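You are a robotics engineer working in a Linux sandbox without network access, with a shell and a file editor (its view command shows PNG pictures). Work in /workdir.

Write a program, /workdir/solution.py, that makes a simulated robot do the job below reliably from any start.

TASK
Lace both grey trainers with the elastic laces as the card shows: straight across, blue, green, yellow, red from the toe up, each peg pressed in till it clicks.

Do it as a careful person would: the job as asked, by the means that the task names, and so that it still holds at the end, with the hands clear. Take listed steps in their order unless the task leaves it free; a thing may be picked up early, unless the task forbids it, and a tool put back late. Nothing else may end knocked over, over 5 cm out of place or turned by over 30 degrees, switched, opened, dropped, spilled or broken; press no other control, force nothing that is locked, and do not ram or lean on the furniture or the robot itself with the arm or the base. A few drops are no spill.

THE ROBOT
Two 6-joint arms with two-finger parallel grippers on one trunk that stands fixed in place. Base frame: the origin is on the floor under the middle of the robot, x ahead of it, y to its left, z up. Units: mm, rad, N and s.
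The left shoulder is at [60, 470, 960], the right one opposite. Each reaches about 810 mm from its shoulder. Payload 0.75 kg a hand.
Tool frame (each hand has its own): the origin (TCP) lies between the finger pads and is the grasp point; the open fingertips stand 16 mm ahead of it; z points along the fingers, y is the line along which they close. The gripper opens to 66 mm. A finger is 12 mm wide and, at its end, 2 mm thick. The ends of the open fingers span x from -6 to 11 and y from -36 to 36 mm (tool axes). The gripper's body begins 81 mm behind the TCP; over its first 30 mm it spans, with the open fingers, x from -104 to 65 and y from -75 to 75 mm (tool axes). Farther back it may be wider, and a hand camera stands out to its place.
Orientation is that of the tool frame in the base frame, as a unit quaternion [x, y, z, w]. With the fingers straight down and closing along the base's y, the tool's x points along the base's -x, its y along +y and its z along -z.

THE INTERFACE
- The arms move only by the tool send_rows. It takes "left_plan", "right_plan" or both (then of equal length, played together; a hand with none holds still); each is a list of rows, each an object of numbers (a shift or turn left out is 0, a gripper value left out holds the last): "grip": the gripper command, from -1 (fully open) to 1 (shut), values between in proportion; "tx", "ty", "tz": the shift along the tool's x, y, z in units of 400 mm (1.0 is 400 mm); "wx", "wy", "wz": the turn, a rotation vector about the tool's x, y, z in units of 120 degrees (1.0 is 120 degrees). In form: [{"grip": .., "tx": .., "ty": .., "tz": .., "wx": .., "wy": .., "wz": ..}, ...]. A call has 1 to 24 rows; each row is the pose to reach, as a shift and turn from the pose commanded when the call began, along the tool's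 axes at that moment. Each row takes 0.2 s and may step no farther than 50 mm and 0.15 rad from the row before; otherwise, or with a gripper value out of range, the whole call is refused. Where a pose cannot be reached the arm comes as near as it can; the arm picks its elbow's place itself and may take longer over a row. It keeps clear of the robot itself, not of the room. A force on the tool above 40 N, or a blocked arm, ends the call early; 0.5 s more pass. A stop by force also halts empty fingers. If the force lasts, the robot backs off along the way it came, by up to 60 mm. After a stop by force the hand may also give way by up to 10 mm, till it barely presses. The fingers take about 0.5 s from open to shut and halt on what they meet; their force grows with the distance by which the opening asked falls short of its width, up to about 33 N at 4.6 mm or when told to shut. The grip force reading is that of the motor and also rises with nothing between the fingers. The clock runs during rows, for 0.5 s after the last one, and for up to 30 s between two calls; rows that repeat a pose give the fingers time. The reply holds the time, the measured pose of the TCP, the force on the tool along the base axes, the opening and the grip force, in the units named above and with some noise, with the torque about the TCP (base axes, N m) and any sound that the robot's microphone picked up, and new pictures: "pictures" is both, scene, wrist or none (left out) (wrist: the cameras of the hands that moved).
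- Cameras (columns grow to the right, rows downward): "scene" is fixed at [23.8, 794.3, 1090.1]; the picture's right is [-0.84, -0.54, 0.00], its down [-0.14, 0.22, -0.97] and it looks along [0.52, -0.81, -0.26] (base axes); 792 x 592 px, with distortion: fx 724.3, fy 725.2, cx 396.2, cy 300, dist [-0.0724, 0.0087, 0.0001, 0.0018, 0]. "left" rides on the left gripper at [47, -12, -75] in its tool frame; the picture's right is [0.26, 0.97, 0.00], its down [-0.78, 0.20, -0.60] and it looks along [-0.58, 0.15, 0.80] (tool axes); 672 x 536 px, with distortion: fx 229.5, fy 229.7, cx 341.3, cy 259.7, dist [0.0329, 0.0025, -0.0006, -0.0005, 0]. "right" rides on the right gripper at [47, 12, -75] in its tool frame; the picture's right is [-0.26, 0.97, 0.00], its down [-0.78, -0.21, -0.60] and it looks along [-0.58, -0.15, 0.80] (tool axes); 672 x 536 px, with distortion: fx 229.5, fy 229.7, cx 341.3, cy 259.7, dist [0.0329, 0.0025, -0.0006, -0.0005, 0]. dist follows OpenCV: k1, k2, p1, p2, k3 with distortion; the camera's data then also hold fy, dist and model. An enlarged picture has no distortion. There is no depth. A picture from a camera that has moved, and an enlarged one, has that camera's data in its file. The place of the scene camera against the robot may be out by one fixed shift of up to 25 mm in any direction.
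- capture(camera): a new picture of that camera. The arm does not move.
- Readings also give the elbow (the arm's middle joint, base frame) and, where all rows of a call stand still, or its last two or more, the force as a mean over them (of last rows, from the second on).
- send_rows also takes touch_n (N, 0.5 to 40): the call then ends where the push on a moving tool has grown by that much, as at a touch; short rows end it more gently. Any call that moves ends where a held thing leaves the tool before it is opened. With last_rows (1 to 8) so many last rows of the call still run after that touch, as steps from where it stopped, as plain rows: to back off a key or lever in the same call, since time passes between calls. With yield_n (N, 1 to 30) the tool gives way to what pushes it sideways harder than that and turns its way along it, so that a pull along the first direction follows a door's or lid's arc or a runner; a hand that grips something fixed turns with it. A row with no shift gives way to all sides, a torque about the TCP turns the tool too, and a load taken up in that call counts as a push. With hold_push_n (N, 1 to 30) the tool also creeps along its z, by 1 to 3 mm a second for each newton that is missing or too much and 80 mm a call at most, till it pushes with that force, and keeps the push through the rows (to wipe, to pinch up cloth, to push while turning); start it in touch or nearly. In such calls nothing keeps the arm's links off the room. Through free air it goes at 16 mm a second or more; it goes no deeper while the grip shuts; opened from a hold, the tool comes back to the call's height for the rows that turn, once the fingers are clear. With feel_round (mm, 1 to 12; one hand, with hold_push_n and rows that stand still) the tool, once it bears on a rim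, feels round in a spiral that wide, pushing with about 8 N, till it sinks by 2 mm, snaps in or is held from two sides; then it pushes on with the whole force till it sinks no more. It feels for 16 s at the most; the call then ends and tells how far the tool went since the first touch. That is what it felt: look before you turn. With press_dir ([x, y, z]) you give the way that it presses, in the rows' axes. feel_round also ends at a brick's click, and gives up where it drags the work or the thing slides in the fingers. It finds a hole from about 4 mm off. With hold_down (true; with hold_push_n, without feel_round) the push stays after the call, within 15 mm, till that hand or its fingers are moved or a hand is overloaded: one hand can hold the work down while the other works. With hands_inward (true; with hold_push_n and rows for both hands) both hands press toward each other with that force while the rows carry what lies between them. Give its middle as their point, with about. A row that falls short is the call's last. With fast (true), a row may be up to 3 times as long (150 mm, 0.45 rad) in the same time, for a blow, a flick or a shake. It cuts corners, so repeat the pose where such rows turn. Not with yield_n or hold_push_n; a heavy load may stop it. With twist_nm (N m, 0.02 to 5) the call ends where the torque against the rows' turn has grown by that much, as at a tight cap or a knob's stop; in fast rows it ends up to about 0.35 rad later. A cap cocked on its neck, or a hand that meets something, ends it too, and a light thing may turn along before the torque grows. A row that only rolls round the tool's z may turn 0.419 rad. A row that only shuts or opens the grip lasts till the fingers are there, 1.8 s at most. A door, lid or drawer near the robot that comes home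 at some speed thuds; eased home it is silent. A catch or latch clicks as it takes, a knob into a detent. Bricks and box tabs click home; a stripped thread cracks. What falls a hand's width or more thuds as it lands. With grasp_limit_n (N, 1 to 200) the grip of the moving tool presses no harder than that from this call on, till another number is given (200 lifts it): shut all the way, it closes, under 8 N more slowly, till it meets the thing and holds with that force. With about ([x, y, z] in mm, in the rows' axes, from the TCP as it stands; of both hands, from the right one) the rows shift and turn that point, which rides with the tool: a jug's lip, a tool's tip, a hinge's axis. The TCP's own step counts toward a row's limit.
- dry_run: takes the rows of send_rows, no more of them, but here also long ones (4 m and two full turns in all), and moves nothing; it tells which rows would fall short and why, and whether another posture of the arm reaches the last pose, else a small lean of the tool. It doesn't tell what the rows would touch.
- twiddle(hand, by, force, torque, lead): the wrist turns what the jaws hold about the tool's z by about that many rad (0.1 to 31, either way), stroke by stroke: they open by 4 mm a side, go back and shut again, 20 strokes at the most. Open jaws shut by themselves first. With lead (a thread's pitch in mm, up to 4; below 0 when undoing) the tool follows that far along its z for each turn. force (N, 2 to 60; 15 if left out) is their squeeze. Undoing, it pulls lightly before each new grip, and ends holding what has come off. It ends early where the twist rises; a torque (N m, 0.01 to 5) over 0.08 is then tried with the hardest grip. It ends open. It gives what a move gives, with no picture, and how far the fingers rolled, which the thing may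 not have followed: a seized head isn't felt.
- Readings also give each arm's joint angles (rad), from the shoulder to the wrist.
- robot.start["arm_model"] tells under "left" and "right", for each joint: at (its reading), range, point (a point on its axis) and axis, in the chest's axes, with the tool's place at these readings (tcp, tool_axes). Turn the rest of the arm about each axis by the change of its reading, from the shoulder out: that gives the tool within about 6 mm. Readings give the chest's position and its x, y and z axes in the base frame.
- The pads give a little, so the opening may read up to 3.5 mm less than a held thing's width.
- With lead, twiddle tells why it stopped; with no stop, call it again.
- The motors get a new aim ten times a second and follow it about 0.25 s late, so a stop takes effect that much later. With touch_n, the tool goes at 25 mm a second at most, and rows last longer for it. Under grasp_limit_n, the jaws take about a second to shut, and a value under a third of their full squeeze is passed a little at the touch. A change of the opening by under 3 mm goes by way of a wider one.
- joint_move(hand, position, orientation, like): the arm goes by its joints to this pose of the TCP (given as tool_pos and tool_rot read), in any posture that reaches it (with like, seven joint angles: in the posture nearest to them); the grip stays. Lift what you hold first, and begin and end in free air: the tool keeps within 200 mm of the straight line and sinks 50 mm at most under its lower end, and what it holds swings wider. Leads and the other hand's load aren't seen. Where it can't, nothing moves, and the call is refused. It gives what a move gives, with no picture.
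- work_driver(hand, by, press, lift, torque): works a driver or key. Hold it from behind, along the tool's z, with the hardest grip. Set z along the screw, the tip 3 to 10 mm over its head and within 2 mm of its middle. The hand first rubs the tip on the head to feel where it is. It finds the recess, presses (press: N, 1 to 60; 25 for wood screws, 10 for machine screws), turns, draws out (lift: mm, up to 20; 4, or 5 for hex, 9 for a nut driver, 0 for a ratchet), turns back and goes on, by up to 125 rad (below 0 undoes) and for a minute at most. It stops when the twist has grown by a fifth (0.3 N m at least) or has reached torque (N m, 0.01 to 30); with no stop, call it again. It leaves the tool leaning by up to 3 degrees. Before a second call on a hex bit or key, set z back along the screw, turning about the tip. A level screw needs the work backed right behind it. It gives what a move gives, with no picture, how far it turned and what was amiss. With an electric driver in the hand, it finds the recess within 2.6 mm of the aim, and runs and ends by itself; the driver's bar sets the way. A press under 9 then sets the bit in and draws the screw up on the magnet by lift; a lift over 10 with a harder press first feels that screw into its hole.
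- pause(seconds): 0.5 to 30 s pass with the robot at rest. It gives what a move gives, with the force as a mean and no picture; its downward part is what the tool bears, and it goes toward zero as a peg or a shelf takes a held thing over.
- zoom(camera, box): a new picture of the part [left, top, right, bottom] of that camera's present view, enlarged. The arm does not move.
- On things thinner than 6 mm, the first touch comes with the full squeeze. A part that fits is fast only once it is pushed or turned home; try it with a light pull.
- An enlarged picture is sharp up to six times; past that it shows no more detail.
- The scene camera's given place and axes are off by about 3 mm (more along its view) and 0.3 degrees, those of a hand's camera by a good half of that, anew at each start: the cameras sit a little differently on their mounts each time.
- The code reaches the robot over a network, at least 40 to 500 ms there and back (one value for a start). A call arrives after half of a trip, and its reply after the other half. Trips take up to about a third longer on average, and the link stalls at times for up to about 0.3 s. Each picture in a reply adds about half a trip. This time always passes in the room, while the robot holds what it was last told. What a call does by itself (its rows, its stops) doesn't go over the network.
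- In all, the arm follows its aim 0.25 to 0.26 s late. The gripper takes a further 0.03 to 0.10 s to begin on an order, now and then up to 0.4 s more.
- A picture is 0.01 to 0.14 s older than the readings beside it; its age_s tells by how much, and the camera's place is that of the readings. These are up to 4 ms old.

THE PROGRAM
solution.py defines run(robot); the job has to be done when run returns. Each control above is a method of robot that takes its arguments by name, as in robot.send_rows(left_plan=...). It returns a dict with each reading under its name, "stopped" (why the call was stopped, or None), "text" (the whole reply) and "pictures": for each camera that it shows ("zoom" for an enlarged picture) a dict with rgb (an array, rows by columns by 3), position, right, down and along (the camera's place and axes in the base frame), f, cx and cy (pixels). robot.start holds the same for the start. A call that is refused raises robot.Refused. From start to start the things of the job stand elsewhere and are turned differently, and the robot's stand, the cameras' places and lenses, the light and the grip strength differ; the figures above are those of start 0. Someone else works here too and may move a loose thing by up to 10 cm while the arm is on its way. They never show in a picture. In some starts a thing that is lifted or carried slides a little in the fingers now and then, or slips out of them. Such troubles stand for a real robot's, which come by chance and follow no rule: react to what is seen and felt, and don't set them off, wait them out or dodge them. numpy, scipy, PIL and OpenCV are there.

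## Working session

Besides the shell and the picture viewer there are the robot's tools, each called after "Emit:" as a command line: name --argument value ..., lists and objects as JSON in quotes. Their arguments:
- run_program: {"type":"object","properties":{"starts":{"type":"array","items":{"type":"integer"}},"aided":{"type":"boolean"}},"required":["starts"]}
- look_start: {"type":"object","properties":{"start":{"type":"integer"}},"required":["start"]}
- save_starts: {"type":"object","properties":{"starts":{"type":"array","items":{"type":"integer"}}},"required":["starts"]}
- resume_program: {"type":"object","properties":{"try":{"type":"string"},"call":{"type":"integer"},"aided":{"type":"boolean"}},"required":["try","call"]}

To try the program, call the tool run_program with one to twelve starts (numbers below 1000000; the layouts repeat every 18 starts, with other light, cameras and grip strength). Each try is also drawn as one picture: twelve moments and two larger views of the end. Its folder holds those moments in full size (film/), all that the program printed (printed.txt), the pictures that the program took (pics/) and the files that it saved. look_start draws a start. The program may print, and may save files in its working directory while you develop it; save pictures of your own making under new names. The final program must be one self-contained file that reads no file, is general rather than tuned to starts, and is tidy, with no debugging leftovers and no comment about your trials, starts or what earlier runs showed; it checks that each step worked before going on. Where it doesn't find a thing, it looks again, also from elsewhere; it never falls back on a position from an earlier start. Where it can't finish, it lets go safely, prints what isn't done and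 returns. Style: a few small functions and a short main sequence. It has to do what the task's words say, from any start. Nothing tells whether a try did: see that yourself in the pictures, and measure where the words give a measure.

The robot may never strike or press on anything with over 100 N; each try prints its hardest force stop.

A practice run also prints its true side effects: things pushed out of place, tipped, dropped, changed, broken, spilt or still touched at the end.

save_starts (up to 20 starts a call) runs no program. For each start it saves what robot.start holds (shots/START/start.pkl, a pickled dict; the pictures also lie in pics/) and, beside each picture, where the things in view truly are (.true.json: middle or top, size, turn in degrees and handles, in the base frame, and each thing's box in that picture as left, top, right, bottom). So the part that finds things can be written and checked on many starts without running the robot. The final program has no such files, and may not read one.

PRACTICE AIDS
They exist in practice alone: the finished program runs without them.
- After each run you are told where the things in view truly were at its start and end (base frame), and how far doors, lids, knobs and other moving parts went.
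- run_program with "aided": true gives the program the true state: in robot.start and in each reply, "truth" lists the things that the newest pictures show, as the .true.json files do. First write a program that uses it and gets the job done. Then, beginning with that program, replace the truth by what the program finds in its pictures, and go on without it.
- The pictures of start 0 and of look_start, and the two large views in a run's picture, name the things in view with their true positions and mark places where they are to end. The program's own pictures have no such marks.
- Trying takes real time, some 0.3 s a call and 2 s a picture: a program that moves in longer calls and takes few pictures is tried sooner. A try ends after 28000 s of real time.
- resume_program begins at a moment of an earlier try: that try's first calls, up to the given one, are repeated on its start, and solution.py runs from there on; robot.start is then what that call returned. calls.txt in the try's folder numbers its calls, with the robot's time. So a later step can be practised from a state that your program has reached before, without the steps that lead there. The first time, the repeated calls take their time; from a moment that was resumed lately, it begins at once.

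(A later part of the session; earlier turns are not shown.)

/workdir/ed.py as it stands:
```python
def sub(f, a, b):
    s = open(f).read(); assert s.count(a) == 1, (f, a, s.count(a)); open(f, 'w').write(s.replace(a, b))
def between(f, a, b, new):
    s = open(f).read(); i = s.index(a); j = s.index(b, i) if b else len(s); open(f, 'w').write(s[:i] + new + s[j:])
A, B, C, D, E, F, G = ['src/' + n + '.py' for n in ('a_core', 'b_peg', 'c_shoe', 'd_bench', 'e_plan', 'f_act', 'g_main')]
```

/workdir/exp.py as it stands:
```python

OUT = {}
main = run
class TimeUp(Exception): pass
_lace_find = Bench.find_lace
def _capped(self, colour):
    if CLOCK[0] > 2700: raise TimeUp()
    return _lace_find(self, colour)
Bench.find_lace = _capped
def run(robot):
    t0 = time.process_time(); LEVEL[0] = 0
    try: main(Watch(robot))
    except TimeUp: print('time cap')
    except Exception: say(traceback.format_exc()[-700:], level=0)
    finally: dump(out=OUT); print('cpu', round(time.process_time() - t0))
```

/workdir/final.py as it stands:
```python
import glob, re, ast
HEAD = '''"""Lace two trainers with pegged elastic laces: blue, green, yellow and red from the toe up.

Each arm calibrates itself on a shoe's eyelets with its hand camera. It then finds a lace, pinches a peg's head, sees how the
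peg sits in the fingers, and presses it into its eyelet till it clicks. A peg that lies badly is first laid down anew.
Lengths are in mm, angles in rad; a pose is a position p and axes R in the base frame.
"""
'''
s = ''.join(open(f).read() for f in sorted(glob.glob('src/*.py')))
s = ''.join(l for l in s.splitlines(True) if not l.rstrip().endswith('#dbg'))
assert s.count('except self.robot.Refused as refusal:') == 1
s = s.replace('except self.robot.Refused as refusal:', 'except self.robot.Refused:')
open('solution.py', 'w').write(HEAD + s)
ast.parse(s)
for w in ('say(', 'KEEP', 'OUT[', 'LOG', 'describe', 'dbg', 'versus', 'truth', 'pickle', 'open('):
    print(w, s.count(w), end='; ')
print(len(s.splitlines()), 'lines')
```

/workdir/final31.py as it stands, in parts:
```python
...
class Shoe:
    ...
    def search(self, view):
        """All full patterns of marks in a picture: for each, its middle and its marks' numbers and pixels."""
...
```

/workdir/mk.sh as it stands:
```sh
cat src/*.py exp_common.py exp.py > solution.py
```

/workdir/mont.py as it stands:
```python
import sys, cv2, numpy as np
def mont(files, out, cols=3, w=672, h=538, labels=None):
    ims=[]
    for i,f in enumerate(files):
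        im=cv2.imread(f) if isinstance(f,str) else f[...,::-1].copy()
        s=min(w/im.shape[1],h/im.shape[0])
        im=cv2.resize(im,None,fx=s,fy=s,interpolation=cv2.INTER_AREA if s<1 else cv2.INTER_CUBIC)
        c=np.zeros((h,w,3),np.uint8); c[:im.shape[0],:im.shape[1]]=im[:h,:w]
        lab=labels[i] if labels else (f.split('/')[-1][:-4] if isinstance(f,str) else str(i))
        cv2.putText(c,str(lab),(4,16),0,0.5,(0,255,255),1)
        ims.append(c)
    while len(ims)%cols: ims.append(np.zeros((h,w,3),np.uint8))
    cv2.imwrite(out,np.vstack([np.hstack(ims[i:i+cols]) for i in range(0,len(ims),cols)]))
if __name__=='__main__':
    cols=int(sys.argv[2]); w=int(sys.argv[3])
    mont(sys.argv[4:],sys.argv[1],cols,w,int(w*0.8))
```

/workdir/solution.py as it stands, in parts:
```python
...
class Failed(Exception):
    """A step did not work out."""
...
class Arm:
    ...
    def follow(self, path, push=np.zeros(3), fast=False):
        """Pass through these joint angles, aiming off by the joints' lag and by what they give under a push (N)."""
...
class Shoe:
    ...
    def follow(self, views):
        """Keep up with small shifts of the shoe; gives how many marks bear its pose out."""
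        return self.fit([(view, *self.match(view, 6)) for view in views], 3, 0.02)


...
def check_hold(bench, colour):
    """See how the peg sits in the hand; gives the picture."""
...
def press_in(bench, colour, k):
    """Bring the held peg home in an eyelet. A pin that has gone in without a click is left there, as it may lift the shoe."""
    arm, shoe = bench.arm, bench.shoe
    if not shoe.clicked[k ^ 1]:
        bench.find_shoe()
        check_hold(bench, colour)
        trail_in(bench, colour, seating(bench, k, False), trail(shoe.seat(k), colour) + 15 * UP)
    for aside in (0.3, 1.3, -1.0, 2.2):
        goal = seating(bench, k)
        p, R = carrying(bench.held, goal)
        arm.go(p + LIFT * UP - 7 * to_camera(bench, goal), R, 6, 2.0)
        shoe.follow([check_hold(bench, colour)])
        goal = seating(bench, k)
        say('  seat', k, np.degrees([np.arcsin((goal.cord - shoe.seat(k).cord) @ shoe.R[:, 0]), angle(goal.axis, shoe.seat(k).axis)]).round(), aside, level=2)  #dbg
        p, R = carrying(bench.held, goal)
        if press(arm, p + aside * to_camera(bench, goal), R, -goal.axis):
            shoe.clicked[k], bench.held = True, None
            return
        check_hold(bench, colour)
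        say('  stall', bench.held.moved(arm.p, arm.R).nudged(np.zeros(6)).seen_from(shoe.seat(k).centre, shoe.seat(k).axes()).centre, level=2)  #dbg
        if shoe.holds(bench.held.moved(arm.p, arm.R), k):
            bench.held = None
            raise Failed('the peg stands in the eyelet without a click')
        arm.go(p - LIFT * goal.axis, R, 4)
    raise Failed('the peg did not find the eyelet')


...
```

Emit:
resume_program --try "031_start62" --call 1073 --aided true

```text
start 62: the program ran to its end; ended at 1650 s after 110 calls; force stops 0; side effects: none; picture: runs/034_start62/film.png
truly, at the start (base frame, mm): blue elastic lace middle [301.0, 318.0, 746.0]; blue lace peg middle [325.0, 332.0, 746.0], turned -145.0 degrees; blue lace peg middle [282.0, 298.0, 746.0], turned 39.0 degrees; blue elastic lace middle [362.0, -215.0, 743.0]; blue lace peg middle [387.0, -228.0, 746.0], turned 145.0 degrees; blue lace peg middle [340.0, -198.0, 746.0], turned -27.0 degrees; green elastic lace middle [637.0, 339.0, 744.0]; green lace peg middle [642.0, 369.0, 746.0], turned -94.0 degrees; green lace peg middle [641.0, 309.0, 746.0], turned 94.0 degrees; green elastic lace middle [363.0, -189.0, 746.0]; green lace peg middle [353.0, -218.0, 746.0], turned 66.0 degrees; green lace peg middle [383.0, -166.0, 746.0], turned -124.0 degrees; yellow elastic lace middle [332.0, 323.0, 746.0]; yellow lace peg middle [314.0, 296.0, 746.0], turned 61.0 degrees; yellow lace peg middle [339.0, 354.0, 746.0], turned -105.0 degrees; yellow elastic lace middle [449.0, -234.0, 759.0]
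truly, at the end (base frame, mm): blue elastic lace middle [535.0, 89.0, 816.0]; blue lace peg middle [529.0, 63.0, 814.0], turned 82.0 degrees; blue lace peg middle [530.0, 115.0, 814.0], turned -68.0 degrees; blue elastic lace middle [525.0, -104.0, 815.0]; blue lace peg middle [525.0, -78.0, 814.0], turned -80.0 degrees; blue lace peg middle [524.0, -129.0, 814.0], turned 101.0 degrees; green elastic lace middle [508.0, 89.0, 826.0]; green lace peg middle [504.0, 62.0, 818.0], turned 78.0 degrees; green lace peg middle [504.0, 117.0, 818.0], turned -92.0 degrees; green elastic lace middle [495.0, -104.0, 826.0]; green lace peg middle [500.0, -76.0, 819.0], turned -98.0 degrees; green lace peg middle [499.0, -131.0, 819.0], turned 116.0 degrees; yellow elastic lace middle [483.0, 89.0, 832.0]; yellow lace peg middle [479.0, 61.0, 823.0], turned 76.0 degrees; yellow lace peg middle [480.0, 119.0, 824.0], turned -91.0 degrees; yellow elastic lace middle [471.0, -103.0, 832.0]
CE left green True clicks 0
1572 #9 TRUTH [('b', [529.0, 63.0, 814.0]), ('b', [530.0, 115.0, 814.0]), ('b', [525.0, -78.0, 814.0]), ('b', [524.0, -129.0, 814.0]), ('g', [504.0, 62.0, 818.0]), ('g', [504.0, 117.0, 818.0]), ('g', [500.0, -76.0, 819.0]), ('g', [499.0, -131.0, 819.0]), ('y', [479.0, 61.0, 823.0]), ('y', [480.0, 119.0, 824.0])]
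1580 #11  see yellow ['(-11 30 9|-0.2 -0.2 -1.0|0.0 -1.0 0.2)', '(-11 -30 9|-0.2 0.2 -1.0|0.3 1.0 0.2)'] 2
1580 #11   seated 4 True [ 0.3  0.1 -0.5] 5.0
1580 #11   seated 5 True [ 0.3 -0.3  0.1] 4.0
1580 #11 LACE left yellow True clicks 0
1586 #13  see red ['(-36 32 14|-0.2 -0.3 -0.9|0.3 -0.9 0.3)', '(-36 -33 12|-0.2 0.4 -0.9|0.5 0.9 0.3)'] 2
1586 #13   seated 6 True [ 0.7 -0.  -1. ] 1.0
1586 #13   seated 7 True [0.6 0.2 0.1] 10.0
1586 #13  tamp 6 0.2 0.0 [ 0.7 -0.  -1. ]
1606 #13   press 16 [[0.0 -0.0 11.7] 4 [0.0 0.0 7.1] [0.0 0.0 3.9] [0.0 -0.0 0.9] [0.0 -0.0 0.6] [0.0 -0.0 0.5] [0.0 -0.0 0.4] [0.0 -0.0 0.3] [0.0 -0.0 0.3]] [ 0. -1. 25.] False
1613 #15  see red ['(-37 32 13|-0.2 -0.4 -0.9|0.3 -0.9 0.3)', '(-36 -33 12|-0.1 0.5 -0.9|0.4 0.8 0.4)'] 3
1613 #15   seated 6 False [0.3 0.3 0.2] 1.0
1613 #15   seated 7 True [ 0.4  0.1 -0.2] 4.0
1613 #15 LACE left red True clicks 0
1626 #18  see blue ['(39 25 -1|-0.4 0.0 -0.9|-0.2 -1.0 0.1)', '(39 -26 -1|-0.3 -0.0 -0.9|0.2 1.0 -0.1)'] 4
1626 #18   seated 0 True [-0.   0.1 -0.1] 3.0
1626 #18   seated 1 True [-0.1 -0.   0.4] 2.0
1626 #18 LACE right blue True clicks 0
1633 #20  see green ['(14 28 4|-0.3 -0.1 -1.0|-0.5 -0.9 0.2)', '(14 -28 3|-0.2 0.1 -1.0|-0.1 1.0 0.2)'] 2
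1633 #20   seated 2 True [-0.   0.4  0.4] 2.0
1633 #20   seated 3 True [-0.2 -0.1  0.8] 1.0
1633 #20 LACE right green True clicks 0
1633 #20 TRUTH [('b', [529.0, 63.0, 814.0]), ('b', [530.0, 115.0, 814.0]), ('b', [525.0, -78.0, 814.0]), ('b', [524.0, -129.0, 814.0]), ('g', [504.0, 62.0, 818.0]), ('g', [504.0, 117.0, 818.0]), ('g', [500.0, -76.0, 819.0]), ('g', [499.0, -131.0, 819.0]), ('y', [479.0, 61.0, 823.0]), ('y', [480.0, 119.0, 824.0])]
1640 #22  see yellow ['(-10 -30 8|-0.2 0.2 -1.0|-0.1 1.0 0.2)', '(-11 30 8|-0.2 -0.2 -1.0|-0.4 -0.9 0.2)'] 3
1640 #22   seated 4 True [-0.1  0.3  0.6] 6.0
1640 #22   seated 5 True [-0.2 -0.4  0.6] 2.0
1640 #22 LACE right yellow True clicks 0
1646 #24  see red ['(-36 31 14|-0.2 -0.3 -0.9|0.0 -0.9 0.3)', '(-36 -33 11|-0.2 0.3 -0.9|0.2 0.9 0.2)'] 2
1646 #24   seated 6 True [ 0.7 -0.1 -0.3] 2.0
1646 #24   seated 7 True [-0.3 -0.1  1. ] 15.0
1646 #24 LACE right red True clicks 0
```

```bash
cd /workdir; ls runs | tail -4; head -30 runs/033_start57/log.txt | grep -v shoe | cut -c1-230; echo; head -24 runs/034_start62/log.txt | grep -v shoe | cut -c1-230
```

```text
031_start64
031_start65
033_start57
034_start62
2194 #6  see blue ['(39 -25 0|-0.4 0.1 -0.9|0.6 0.8 -0.2)', '(39 26 1|-0.4 0.0 -0.9|0.1 -1.0 -0.0)'] 6
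2194 #6   seated 0 True [-0.3 -0.9 -1.9] 3.0
2194 #6   seated 1 True [ 0.7  0.9 -1.3] 8.0
2194 #6  tamp 1 1.6 28.0 [ 0.7  0.9 -1.3]
2219 #6   press 16 [[0.3 0.2 11.0] 2 [-0.0 -0.6 6.2] [-0.1 1.3 5.6] [-1.3 -0.5 -0.5] [1.1 -0.8 -1.3] [-1.5 -0.4 -2.0] [-0.4 -0.6 -1.7] [0.1 -1.0 -1.7] [-0.3 -0.9 -2.0]] [-5.  0. 23.] False
2225 #7 board 7.8 [  50.3 -173.4  -66.6]
2225 #7 survey 0 {'green': array([ 25., -12.]), 'yellow': array([-4., -6.])}
2236 #10  see blue ['(39 -24 1|-0.5 0.1 -0.9|0.6 0.8 -0.2)', '(39 26 1|-0.3 0.0 -0.9|0.1 -1.0 -0.0)'] 3
2236 #10   seated 0 False [-0.5 -0.6 -1.8] 2.0
2236 #10   seated 1 False [ 1.2  1.1 -1.6] 10.0
2236 #10  tamp 1 1.7 28.0 [ 1.2  1.1 -1.6]
2257 #10   press 16 [[0.0 -0.4 11.3] 0 [-0.2 -0.7 6.7] [-0.7 -0.2 2.8] [-0.8 -0.5 -1.5] [0.4 -1.2 -1.2] [-0.4 -1.0 -1.7] [-0.5 -0.9 -1.7] [-1.0 -1.1 -1.9] [-0.8 -1.4 -1.9]] [ 6. -2. 25.] False
2263 #11 board 6.85 [  50.4 -173.1  -66.6]
2263 #11 survey 0 {}
2274 #14  see blue ['(38 -25 0|-0.4 0.0 -0.9|0.6 0.8 -0.2)', '(39 26 1|-0.4 0.0 -0.9|0.1 -1.0 -0.0)'] 4
2274 #14   seated 0 False [-0.2 -1.1 -1.4] 3.0
2274 #14   seated 1 False [ 0.6  1.6 -0.7] 7.0
2274 #14  tamp 0 1.5 21.0 [-0.2 -1.1 -1.4]
2299 #14   press 16 [[0.2 -0.7 9.9] 4 [-0.1 0.6 5.4] [-0.2 -0.1 2.9] [-0.5 -0.8 -0.6] [-1.2 -1.0 -0.7] [-0.6 -1.2 -1.6] [-0.6 -1.2 -1.7] [-0.8 -1.4 -1.9] [-0.7 -1.5 -1.8]] [ 3. -2. 21.] False

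1516 #3  see blue ['(39 26 -1|-0.4 -0.0 -0.9|0.4 -0.9 -0.1)', '(39 -26 -1|-0.4 0.0 -0.9|0.1 1.0 0.0)'] 5
1516 #3   seated 0 True [-0.2  0.4 -0.2] 4.0
1516 #3   seated 1 True [-0.1 -0.5 -0.2] 7.0
1516 #3 LACE left blue True clicks 0
1524 #5  see green ['(13 29 5|-0.3 -0.1 -1.0|0.0 -1.0 0.1)', '(14 -28 5|-0.2 0.2 -1.0|0.2 1.0 0.1)'] 4
1524 #5   seated 2 True [-0.2  0.5 -1.3] 3.0
1524 #5   seated 3 True [ 0.1  0.1 -0.9] 1.0
1524 #5  tamp 2 0.7 7.0 [-0.2  0.5 -1.3]
1542 #5   press 16 [[0.2 0.3 10.9] 0 [0.1 0.7 3.2] [0.6 0.3 2.3] [0.4 -0.1 1.9] [0.4 0.1 0.3] [0.8 0.2 0.3] [-0.3 0.2 0.5] [0.3 0.4 0.3] [0.9 0.3 0.1]] [ 6. -7. 25.] False
1549 #7  see green ['(13 28 4|-0.2 -0.1 -1.0|0.0 -1.0 0.1)', '(14 -28 6|-0.2 0.1 -1.0|0.2 1.0 0.1)'] 2
1549 #7   seated 2 False [-0.2  0.6 -0.2] 1.0
1549 #7   seated 3 True [ 0.5 -0.1 -1.5] 0.0
1549 #7  tamp 3 1.8 28.0 [ 0.5 -0.1 -1.5]
1565 #7   press 16 [[0.3 0.1 11.1] 0 [0.6 0.9 5.1] [-0.6 -0.8 2.8] [1.4 -0.5 2.3] [-1.3 -0.5 1.3] [-0.0 -0.5 0.8] [0.3 -0.6 0.8] [0.4 -0.4 0.6] [0.1 -0.4 0.4]] [ 4.  1. 26.] False
1572 #9  see green ['(13 28 4|-0.2 -0.1 -1.0|0.0 -1.0 0.1)', '(14 -28 4|-0.2 0.2 -1.0|0.2 1.0 0.1)'] 5
1572 #9   seated 2 True [-0.1  0.2  0.6] 1.0
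1572 #9   seated 3 False [0.1 0.2 0.5] 3.0
1572 #9 LACE left green True clicks 0
```

```bash
cd /workdir && sed -n 31,60p runs/033_start57/log.txt | grep -v shoe | cut -c1-260; grep -c True runs/033_start57/log.txt; grep -E "press.*True" runs/033_start57/log.txt runs/034_start62/log.txt | cut -c1-200; grep " shoe " runs/033_start57/log.txt | head -8 | cut -c1-200
```

```text
2309 #16  see blue ['(39 -25 -1|-0.4 0.0 -0.9|0.6 0.8 -0.2)', '(39 26 -1|-0.4 -0.0 -0.9|0.1 -1.0 -0.0)'] 5
2309 #16   seated 0 False [-0.4  0.1  0.1] 5.0
2309 #16   seated 1 True [ 0.7  0.5 -0.3] 7.0
2309 #16 LACE right blue True clicks 0
2317 #18  see green ['(14 28 4|-0.2 -0.2 -1.0|0.5 -0.9 0.1)', '(14 -28 6|-0.2 0.2 -1.0|0.4 0.9 0.1)'] 5
2317 #18   seated 2 True [-0.1  0.2  0.3] 3.0
2317 #18   seated 3 True [ 0.1  0.5 -1.7] 1.0
2317 #18  tamp 3 1.6 21.0 [ 0.1  0.5 -1.7]
2342 #18   press 16 [[0.1 -0.6 11.7] 3 [-0.6 -0.4 5.8] [0.6 -0.3 5.5] [-1.2 -0.0 2.3] [-0.1 -1.6 0.7] [-1.8 -1.3 -1.8] [-0.6 -1.4 -1.9] [-0.7 -1.5 -1.9] [-0.3 -1.5 -2.1]] [-1. -1. 20.] False
2350 #20  see green ['(13 28 4|-0.2 -0.2 -1.0|0.5 -0.9 0.0)', '(13 -28 4|-0.2 0.1 -1.0|0.4 0.9 0.0)'] 5
2350 #20   seated 2 True [ 0.1 -0.1 -0.2] 3.0
2350 #20   seated 3 False [0.2 0.2 0.3] 1.0
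2350 #20 LACE right green True clicks 0
2350 #20 TRUTH [('b', [460.0, 161.0, 814.0]), ('b', [459.0, 110.0, 814.0]), ('b', [406.0, -21.0, 813.0]), ('b', [386.0, 26.0, 813.0]), ('g', [435.0, 163.0, 819.0]), ('g', [434.0, 108.0, 819.0]), ('g', [384.0, -33.0, 819.0]), ('g', [362.0, 17.0, 818.0]), ('y', 
2360 #22  see yellow ['(-11 30 9|-0.2 -0.2 -1.0|0.1 -1.0 0.2)', '(-10 -30 9|-0.1 0.2 -1.0|0.5 0.8 0.1)'] 3
2360 #22   seated 4 True [-0.3  0.2  0.3] 6.0
2360 #22   seated 5 True [ 0.  -0.3 -0.2] 5.0
2360 #22 LACE right yellow True clicks 0
2368 #24  see red ['(-36 31 13|-0.2 -0.3 -0.9|0.6 -0.8 0.1)', '(-36 -32 11|-0.1 0.5 -0.9|0.8 0.6 0.2)'] 2
2368 #24   seated 6 True [0.6 0.4 0.2] 4.0
2368 #24   seated 7 True [ 0.4 -0.1  0.7] 4.0
2368 #24 LACE right red True clicks 0
27
2178 #1   shoe [[0, 1, 2, 3, 4]] [-58.8  25.4] 23.0 [0.4 1.  0.8 0.7 0.4]
2178 #1   shoe [[0, 1, 4]] [ 0.2 -0.4] 0.1 [0.4 0.2 0.2]
2180 #2   shoe [[0, 1, 2, 3, 4, 5, 6, 7]] [-0.2 -0.6] -0.0 [1.1 0.9 0.7 0.  0.5 0.4 1.  1.2]
2186 #4   shoe [[0, 1, 3, 4, 5], [0, 1, 2, 3, 4, 5, 6]] [ 0.4 -0.3] -0.2 [0.3 0.5 0.8 0.1 0.4 0.2 0.2 0.3 0.7 0.7 0.4 0.4]
2194 #6   shoe [[0, 1, 2, 3, 4], [0, 1, 3]] [-0.3 -0.1] 0.5 [0.6 0.6 0.4 0.3 0.5 0.8 0.2 1.9]
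2233 #9   shoe [[2, 3], []] [-0.3  0.2] -0.2 [0.4 0.6]
2236 #10   shoe [[2, 3, 4, 5, 6, 7]] [ 0.2 -0.1] 0.3 [0.4 0.3 0.3 0.2 0.8 1. ]
2236 #10   shoe [[2, 3, 4, 5]] [-0.3  0. ] -0.1 [0.4 0.7 0.4 0.3]
```

```bash
cd /workdir && for d in runs/031_start*; do echo ${d#runs/031_} $(grep -E "joint_move|pause" $d/calls.txt | tail -n +3 | awk '{print $1"@"$2}'); done; cat > t79.py <<'E'
import sys,re,glob,numpy as np,collections
C=collections.defaultdict(list)
for run in sorted(glob.glob('runs/030_start*')+glob.glob('runs/029_start*')):
    L=open(run+'/log.txt').read().split('\n')
    for i,l in enumerate(L):
        m=re.search(r'  seat (\d) .* (\S+)$',l)
        if m and ' shoe ' in L[i-1] and ' press ' in L[i+1]:
            ks=eval(re.search(r'shoe \[(\[.*?\])\]',L[i-1])[1]); miss=[float(x) for x in re.findall(r'\[([^\[\]]*)\]$',L[i-1])[0].split()]
            C[min(sum(x<1.5 for x in miss),3),int(m[1]) in ks,m[2]=='0.3'].append(L[i+1].endswith('True'))
for k in sorted(C): print(k,len(C[k]),np.mean(C[k]).round(2))
E
python3 t79.py
```

```text
start54
start55
start56
start57 492@873.4
start58
start59 250@332.8 853@1158.4
start60 1104@1720.2 1154@1794.6
start61
start62
start63
start64 263@424.9
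start65 402@707.3 536@938.4
(0, False, False) 4 0.25
(0, False, True) 17 0.76
(1, False, True) 24 0.79
(1, True, False) 8 0.62
(1, True, True) 63 0.94
(2, False, False) 3 0.67
(2, False, True) 47 0.81
(2, True, False) 5 0.4
(2, True, True) 47 0.91
(3, False, False) 7 0.57
(3, False, True) 79 0.9
(3, True, False) 6 0.67
(3, True, True) 115 0.97
```

```bash
cd /workdir && cat > seq3.py <<'E'
import sys,glob,os,numpy as np
from PIL import Image
from mont import mont
ims=[];lab=[]
for a in sys.argv[2:]:
    n,c=map(int,a.split(':')); run=f'{sys.argv[1]}_start{n}'
    Z=[(int(l.split()[0]),float(l.split()[1])) for l in open(f'runs/{run}/calls.txt') if 'zoom' in l]
    fs=[f for f in sorted(glob.glob(f'runs/{run}/pics/*.png'),key=lambda f:int(os.path.basename(f).split('_')[0])) if 'zoom' in f]
    i=sum(z[0]<c for z in Z)
    for j in range(i-3,i+3): ims.append(np.array(Image.open(fs[j]).convert('RGB'))); lab.append(f'{n} {Z[j][1]:.0f}s c{Z[j][0]}')
mont(ims,'v/a.png',6,300,240,lab)
E
python3 seq3.py 031 59:250 59:853 60:1104 60:1154 64:263 65:402 65:536; sed -n '240,252p;843,855p' runs/031_start59/calls.txt | tr '\n' ';'
```

```text
240 318.9 s send_rows;241 321.1 s send_rows;242 321.2 s zoom;243 322.7 s send_rows;244 324.3 s send_rows;245 325.5 s send_rows;246 326.7 s send_rows;247 328.8 s send_rows;248 330.7 s send_rows;249 332.0 s send_rows;250 332.8 s joint_move;251 334.4 s send_rows;252 335.6 s send_rows;843 1148.9 s send_rows;844 1149.8 s send_rows;845 1150.7 s send_rows;846 1151.5 s send_rows;847 1152.3 s send_rows;848 1153.1 s send_rows;849 1154.7 s send_rows;850 1155.5 s send_rows;851 1156.3 s send_rows;852 1157.5 s send_rows;853 1158.4 s joint_move;854 1160.4 s send_rows;855 1164.2 s send_rows;
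```

View /workdir/v/a.png

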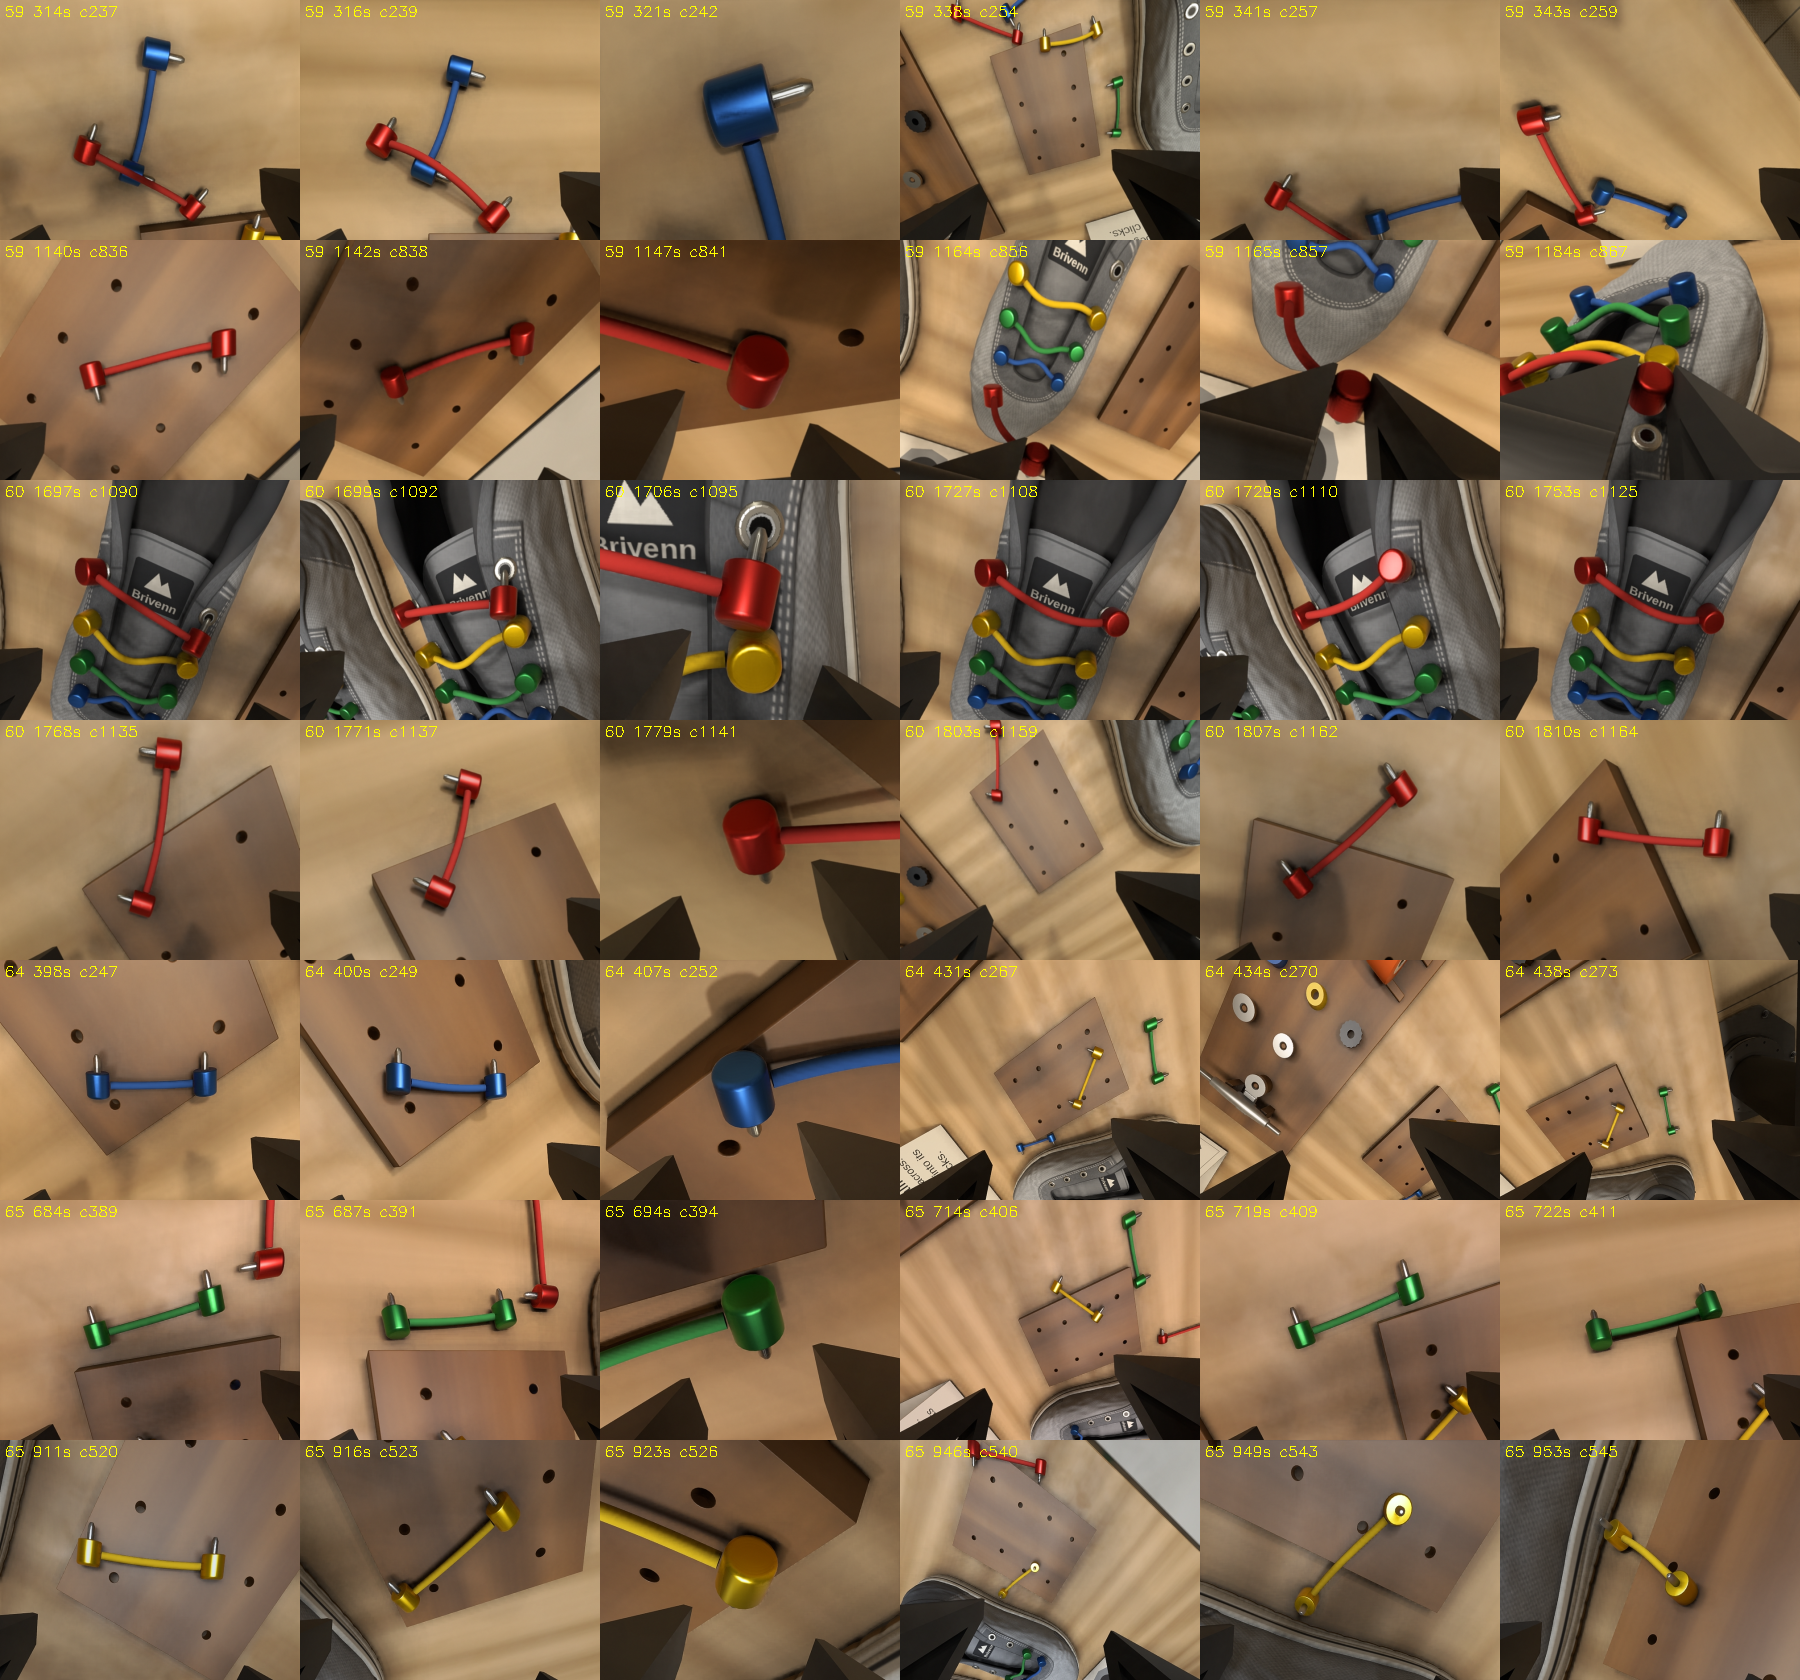

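```bash
cd /workdir && cat > p10.py <<'E'
from ed import *
sub(F, '''    for aside in (0.3, 1.3, -1.0, 2.2):
''', '''    for again, aside in enumerate((0.3, 1.3, -1.0, 2.2)):
''')
sub(F, '''        shoe.follow([check_hold(bench, colour)])
''', '''        if not shoe.follow([check_hold(bench, colour)]) and again:
            raise Failed('the eyelets do not show where they were')
''')
E
python3 p10.py; sed -i 's/CLOCK\[0\] > 2700/CLOCK[0] > 3300/' exp.py; sh mk.sh; python3 -c "import ast;ast.parse(open('solution.py').read())"; rm -rf src35; cp -r src src35
```

```text
(no output)
```

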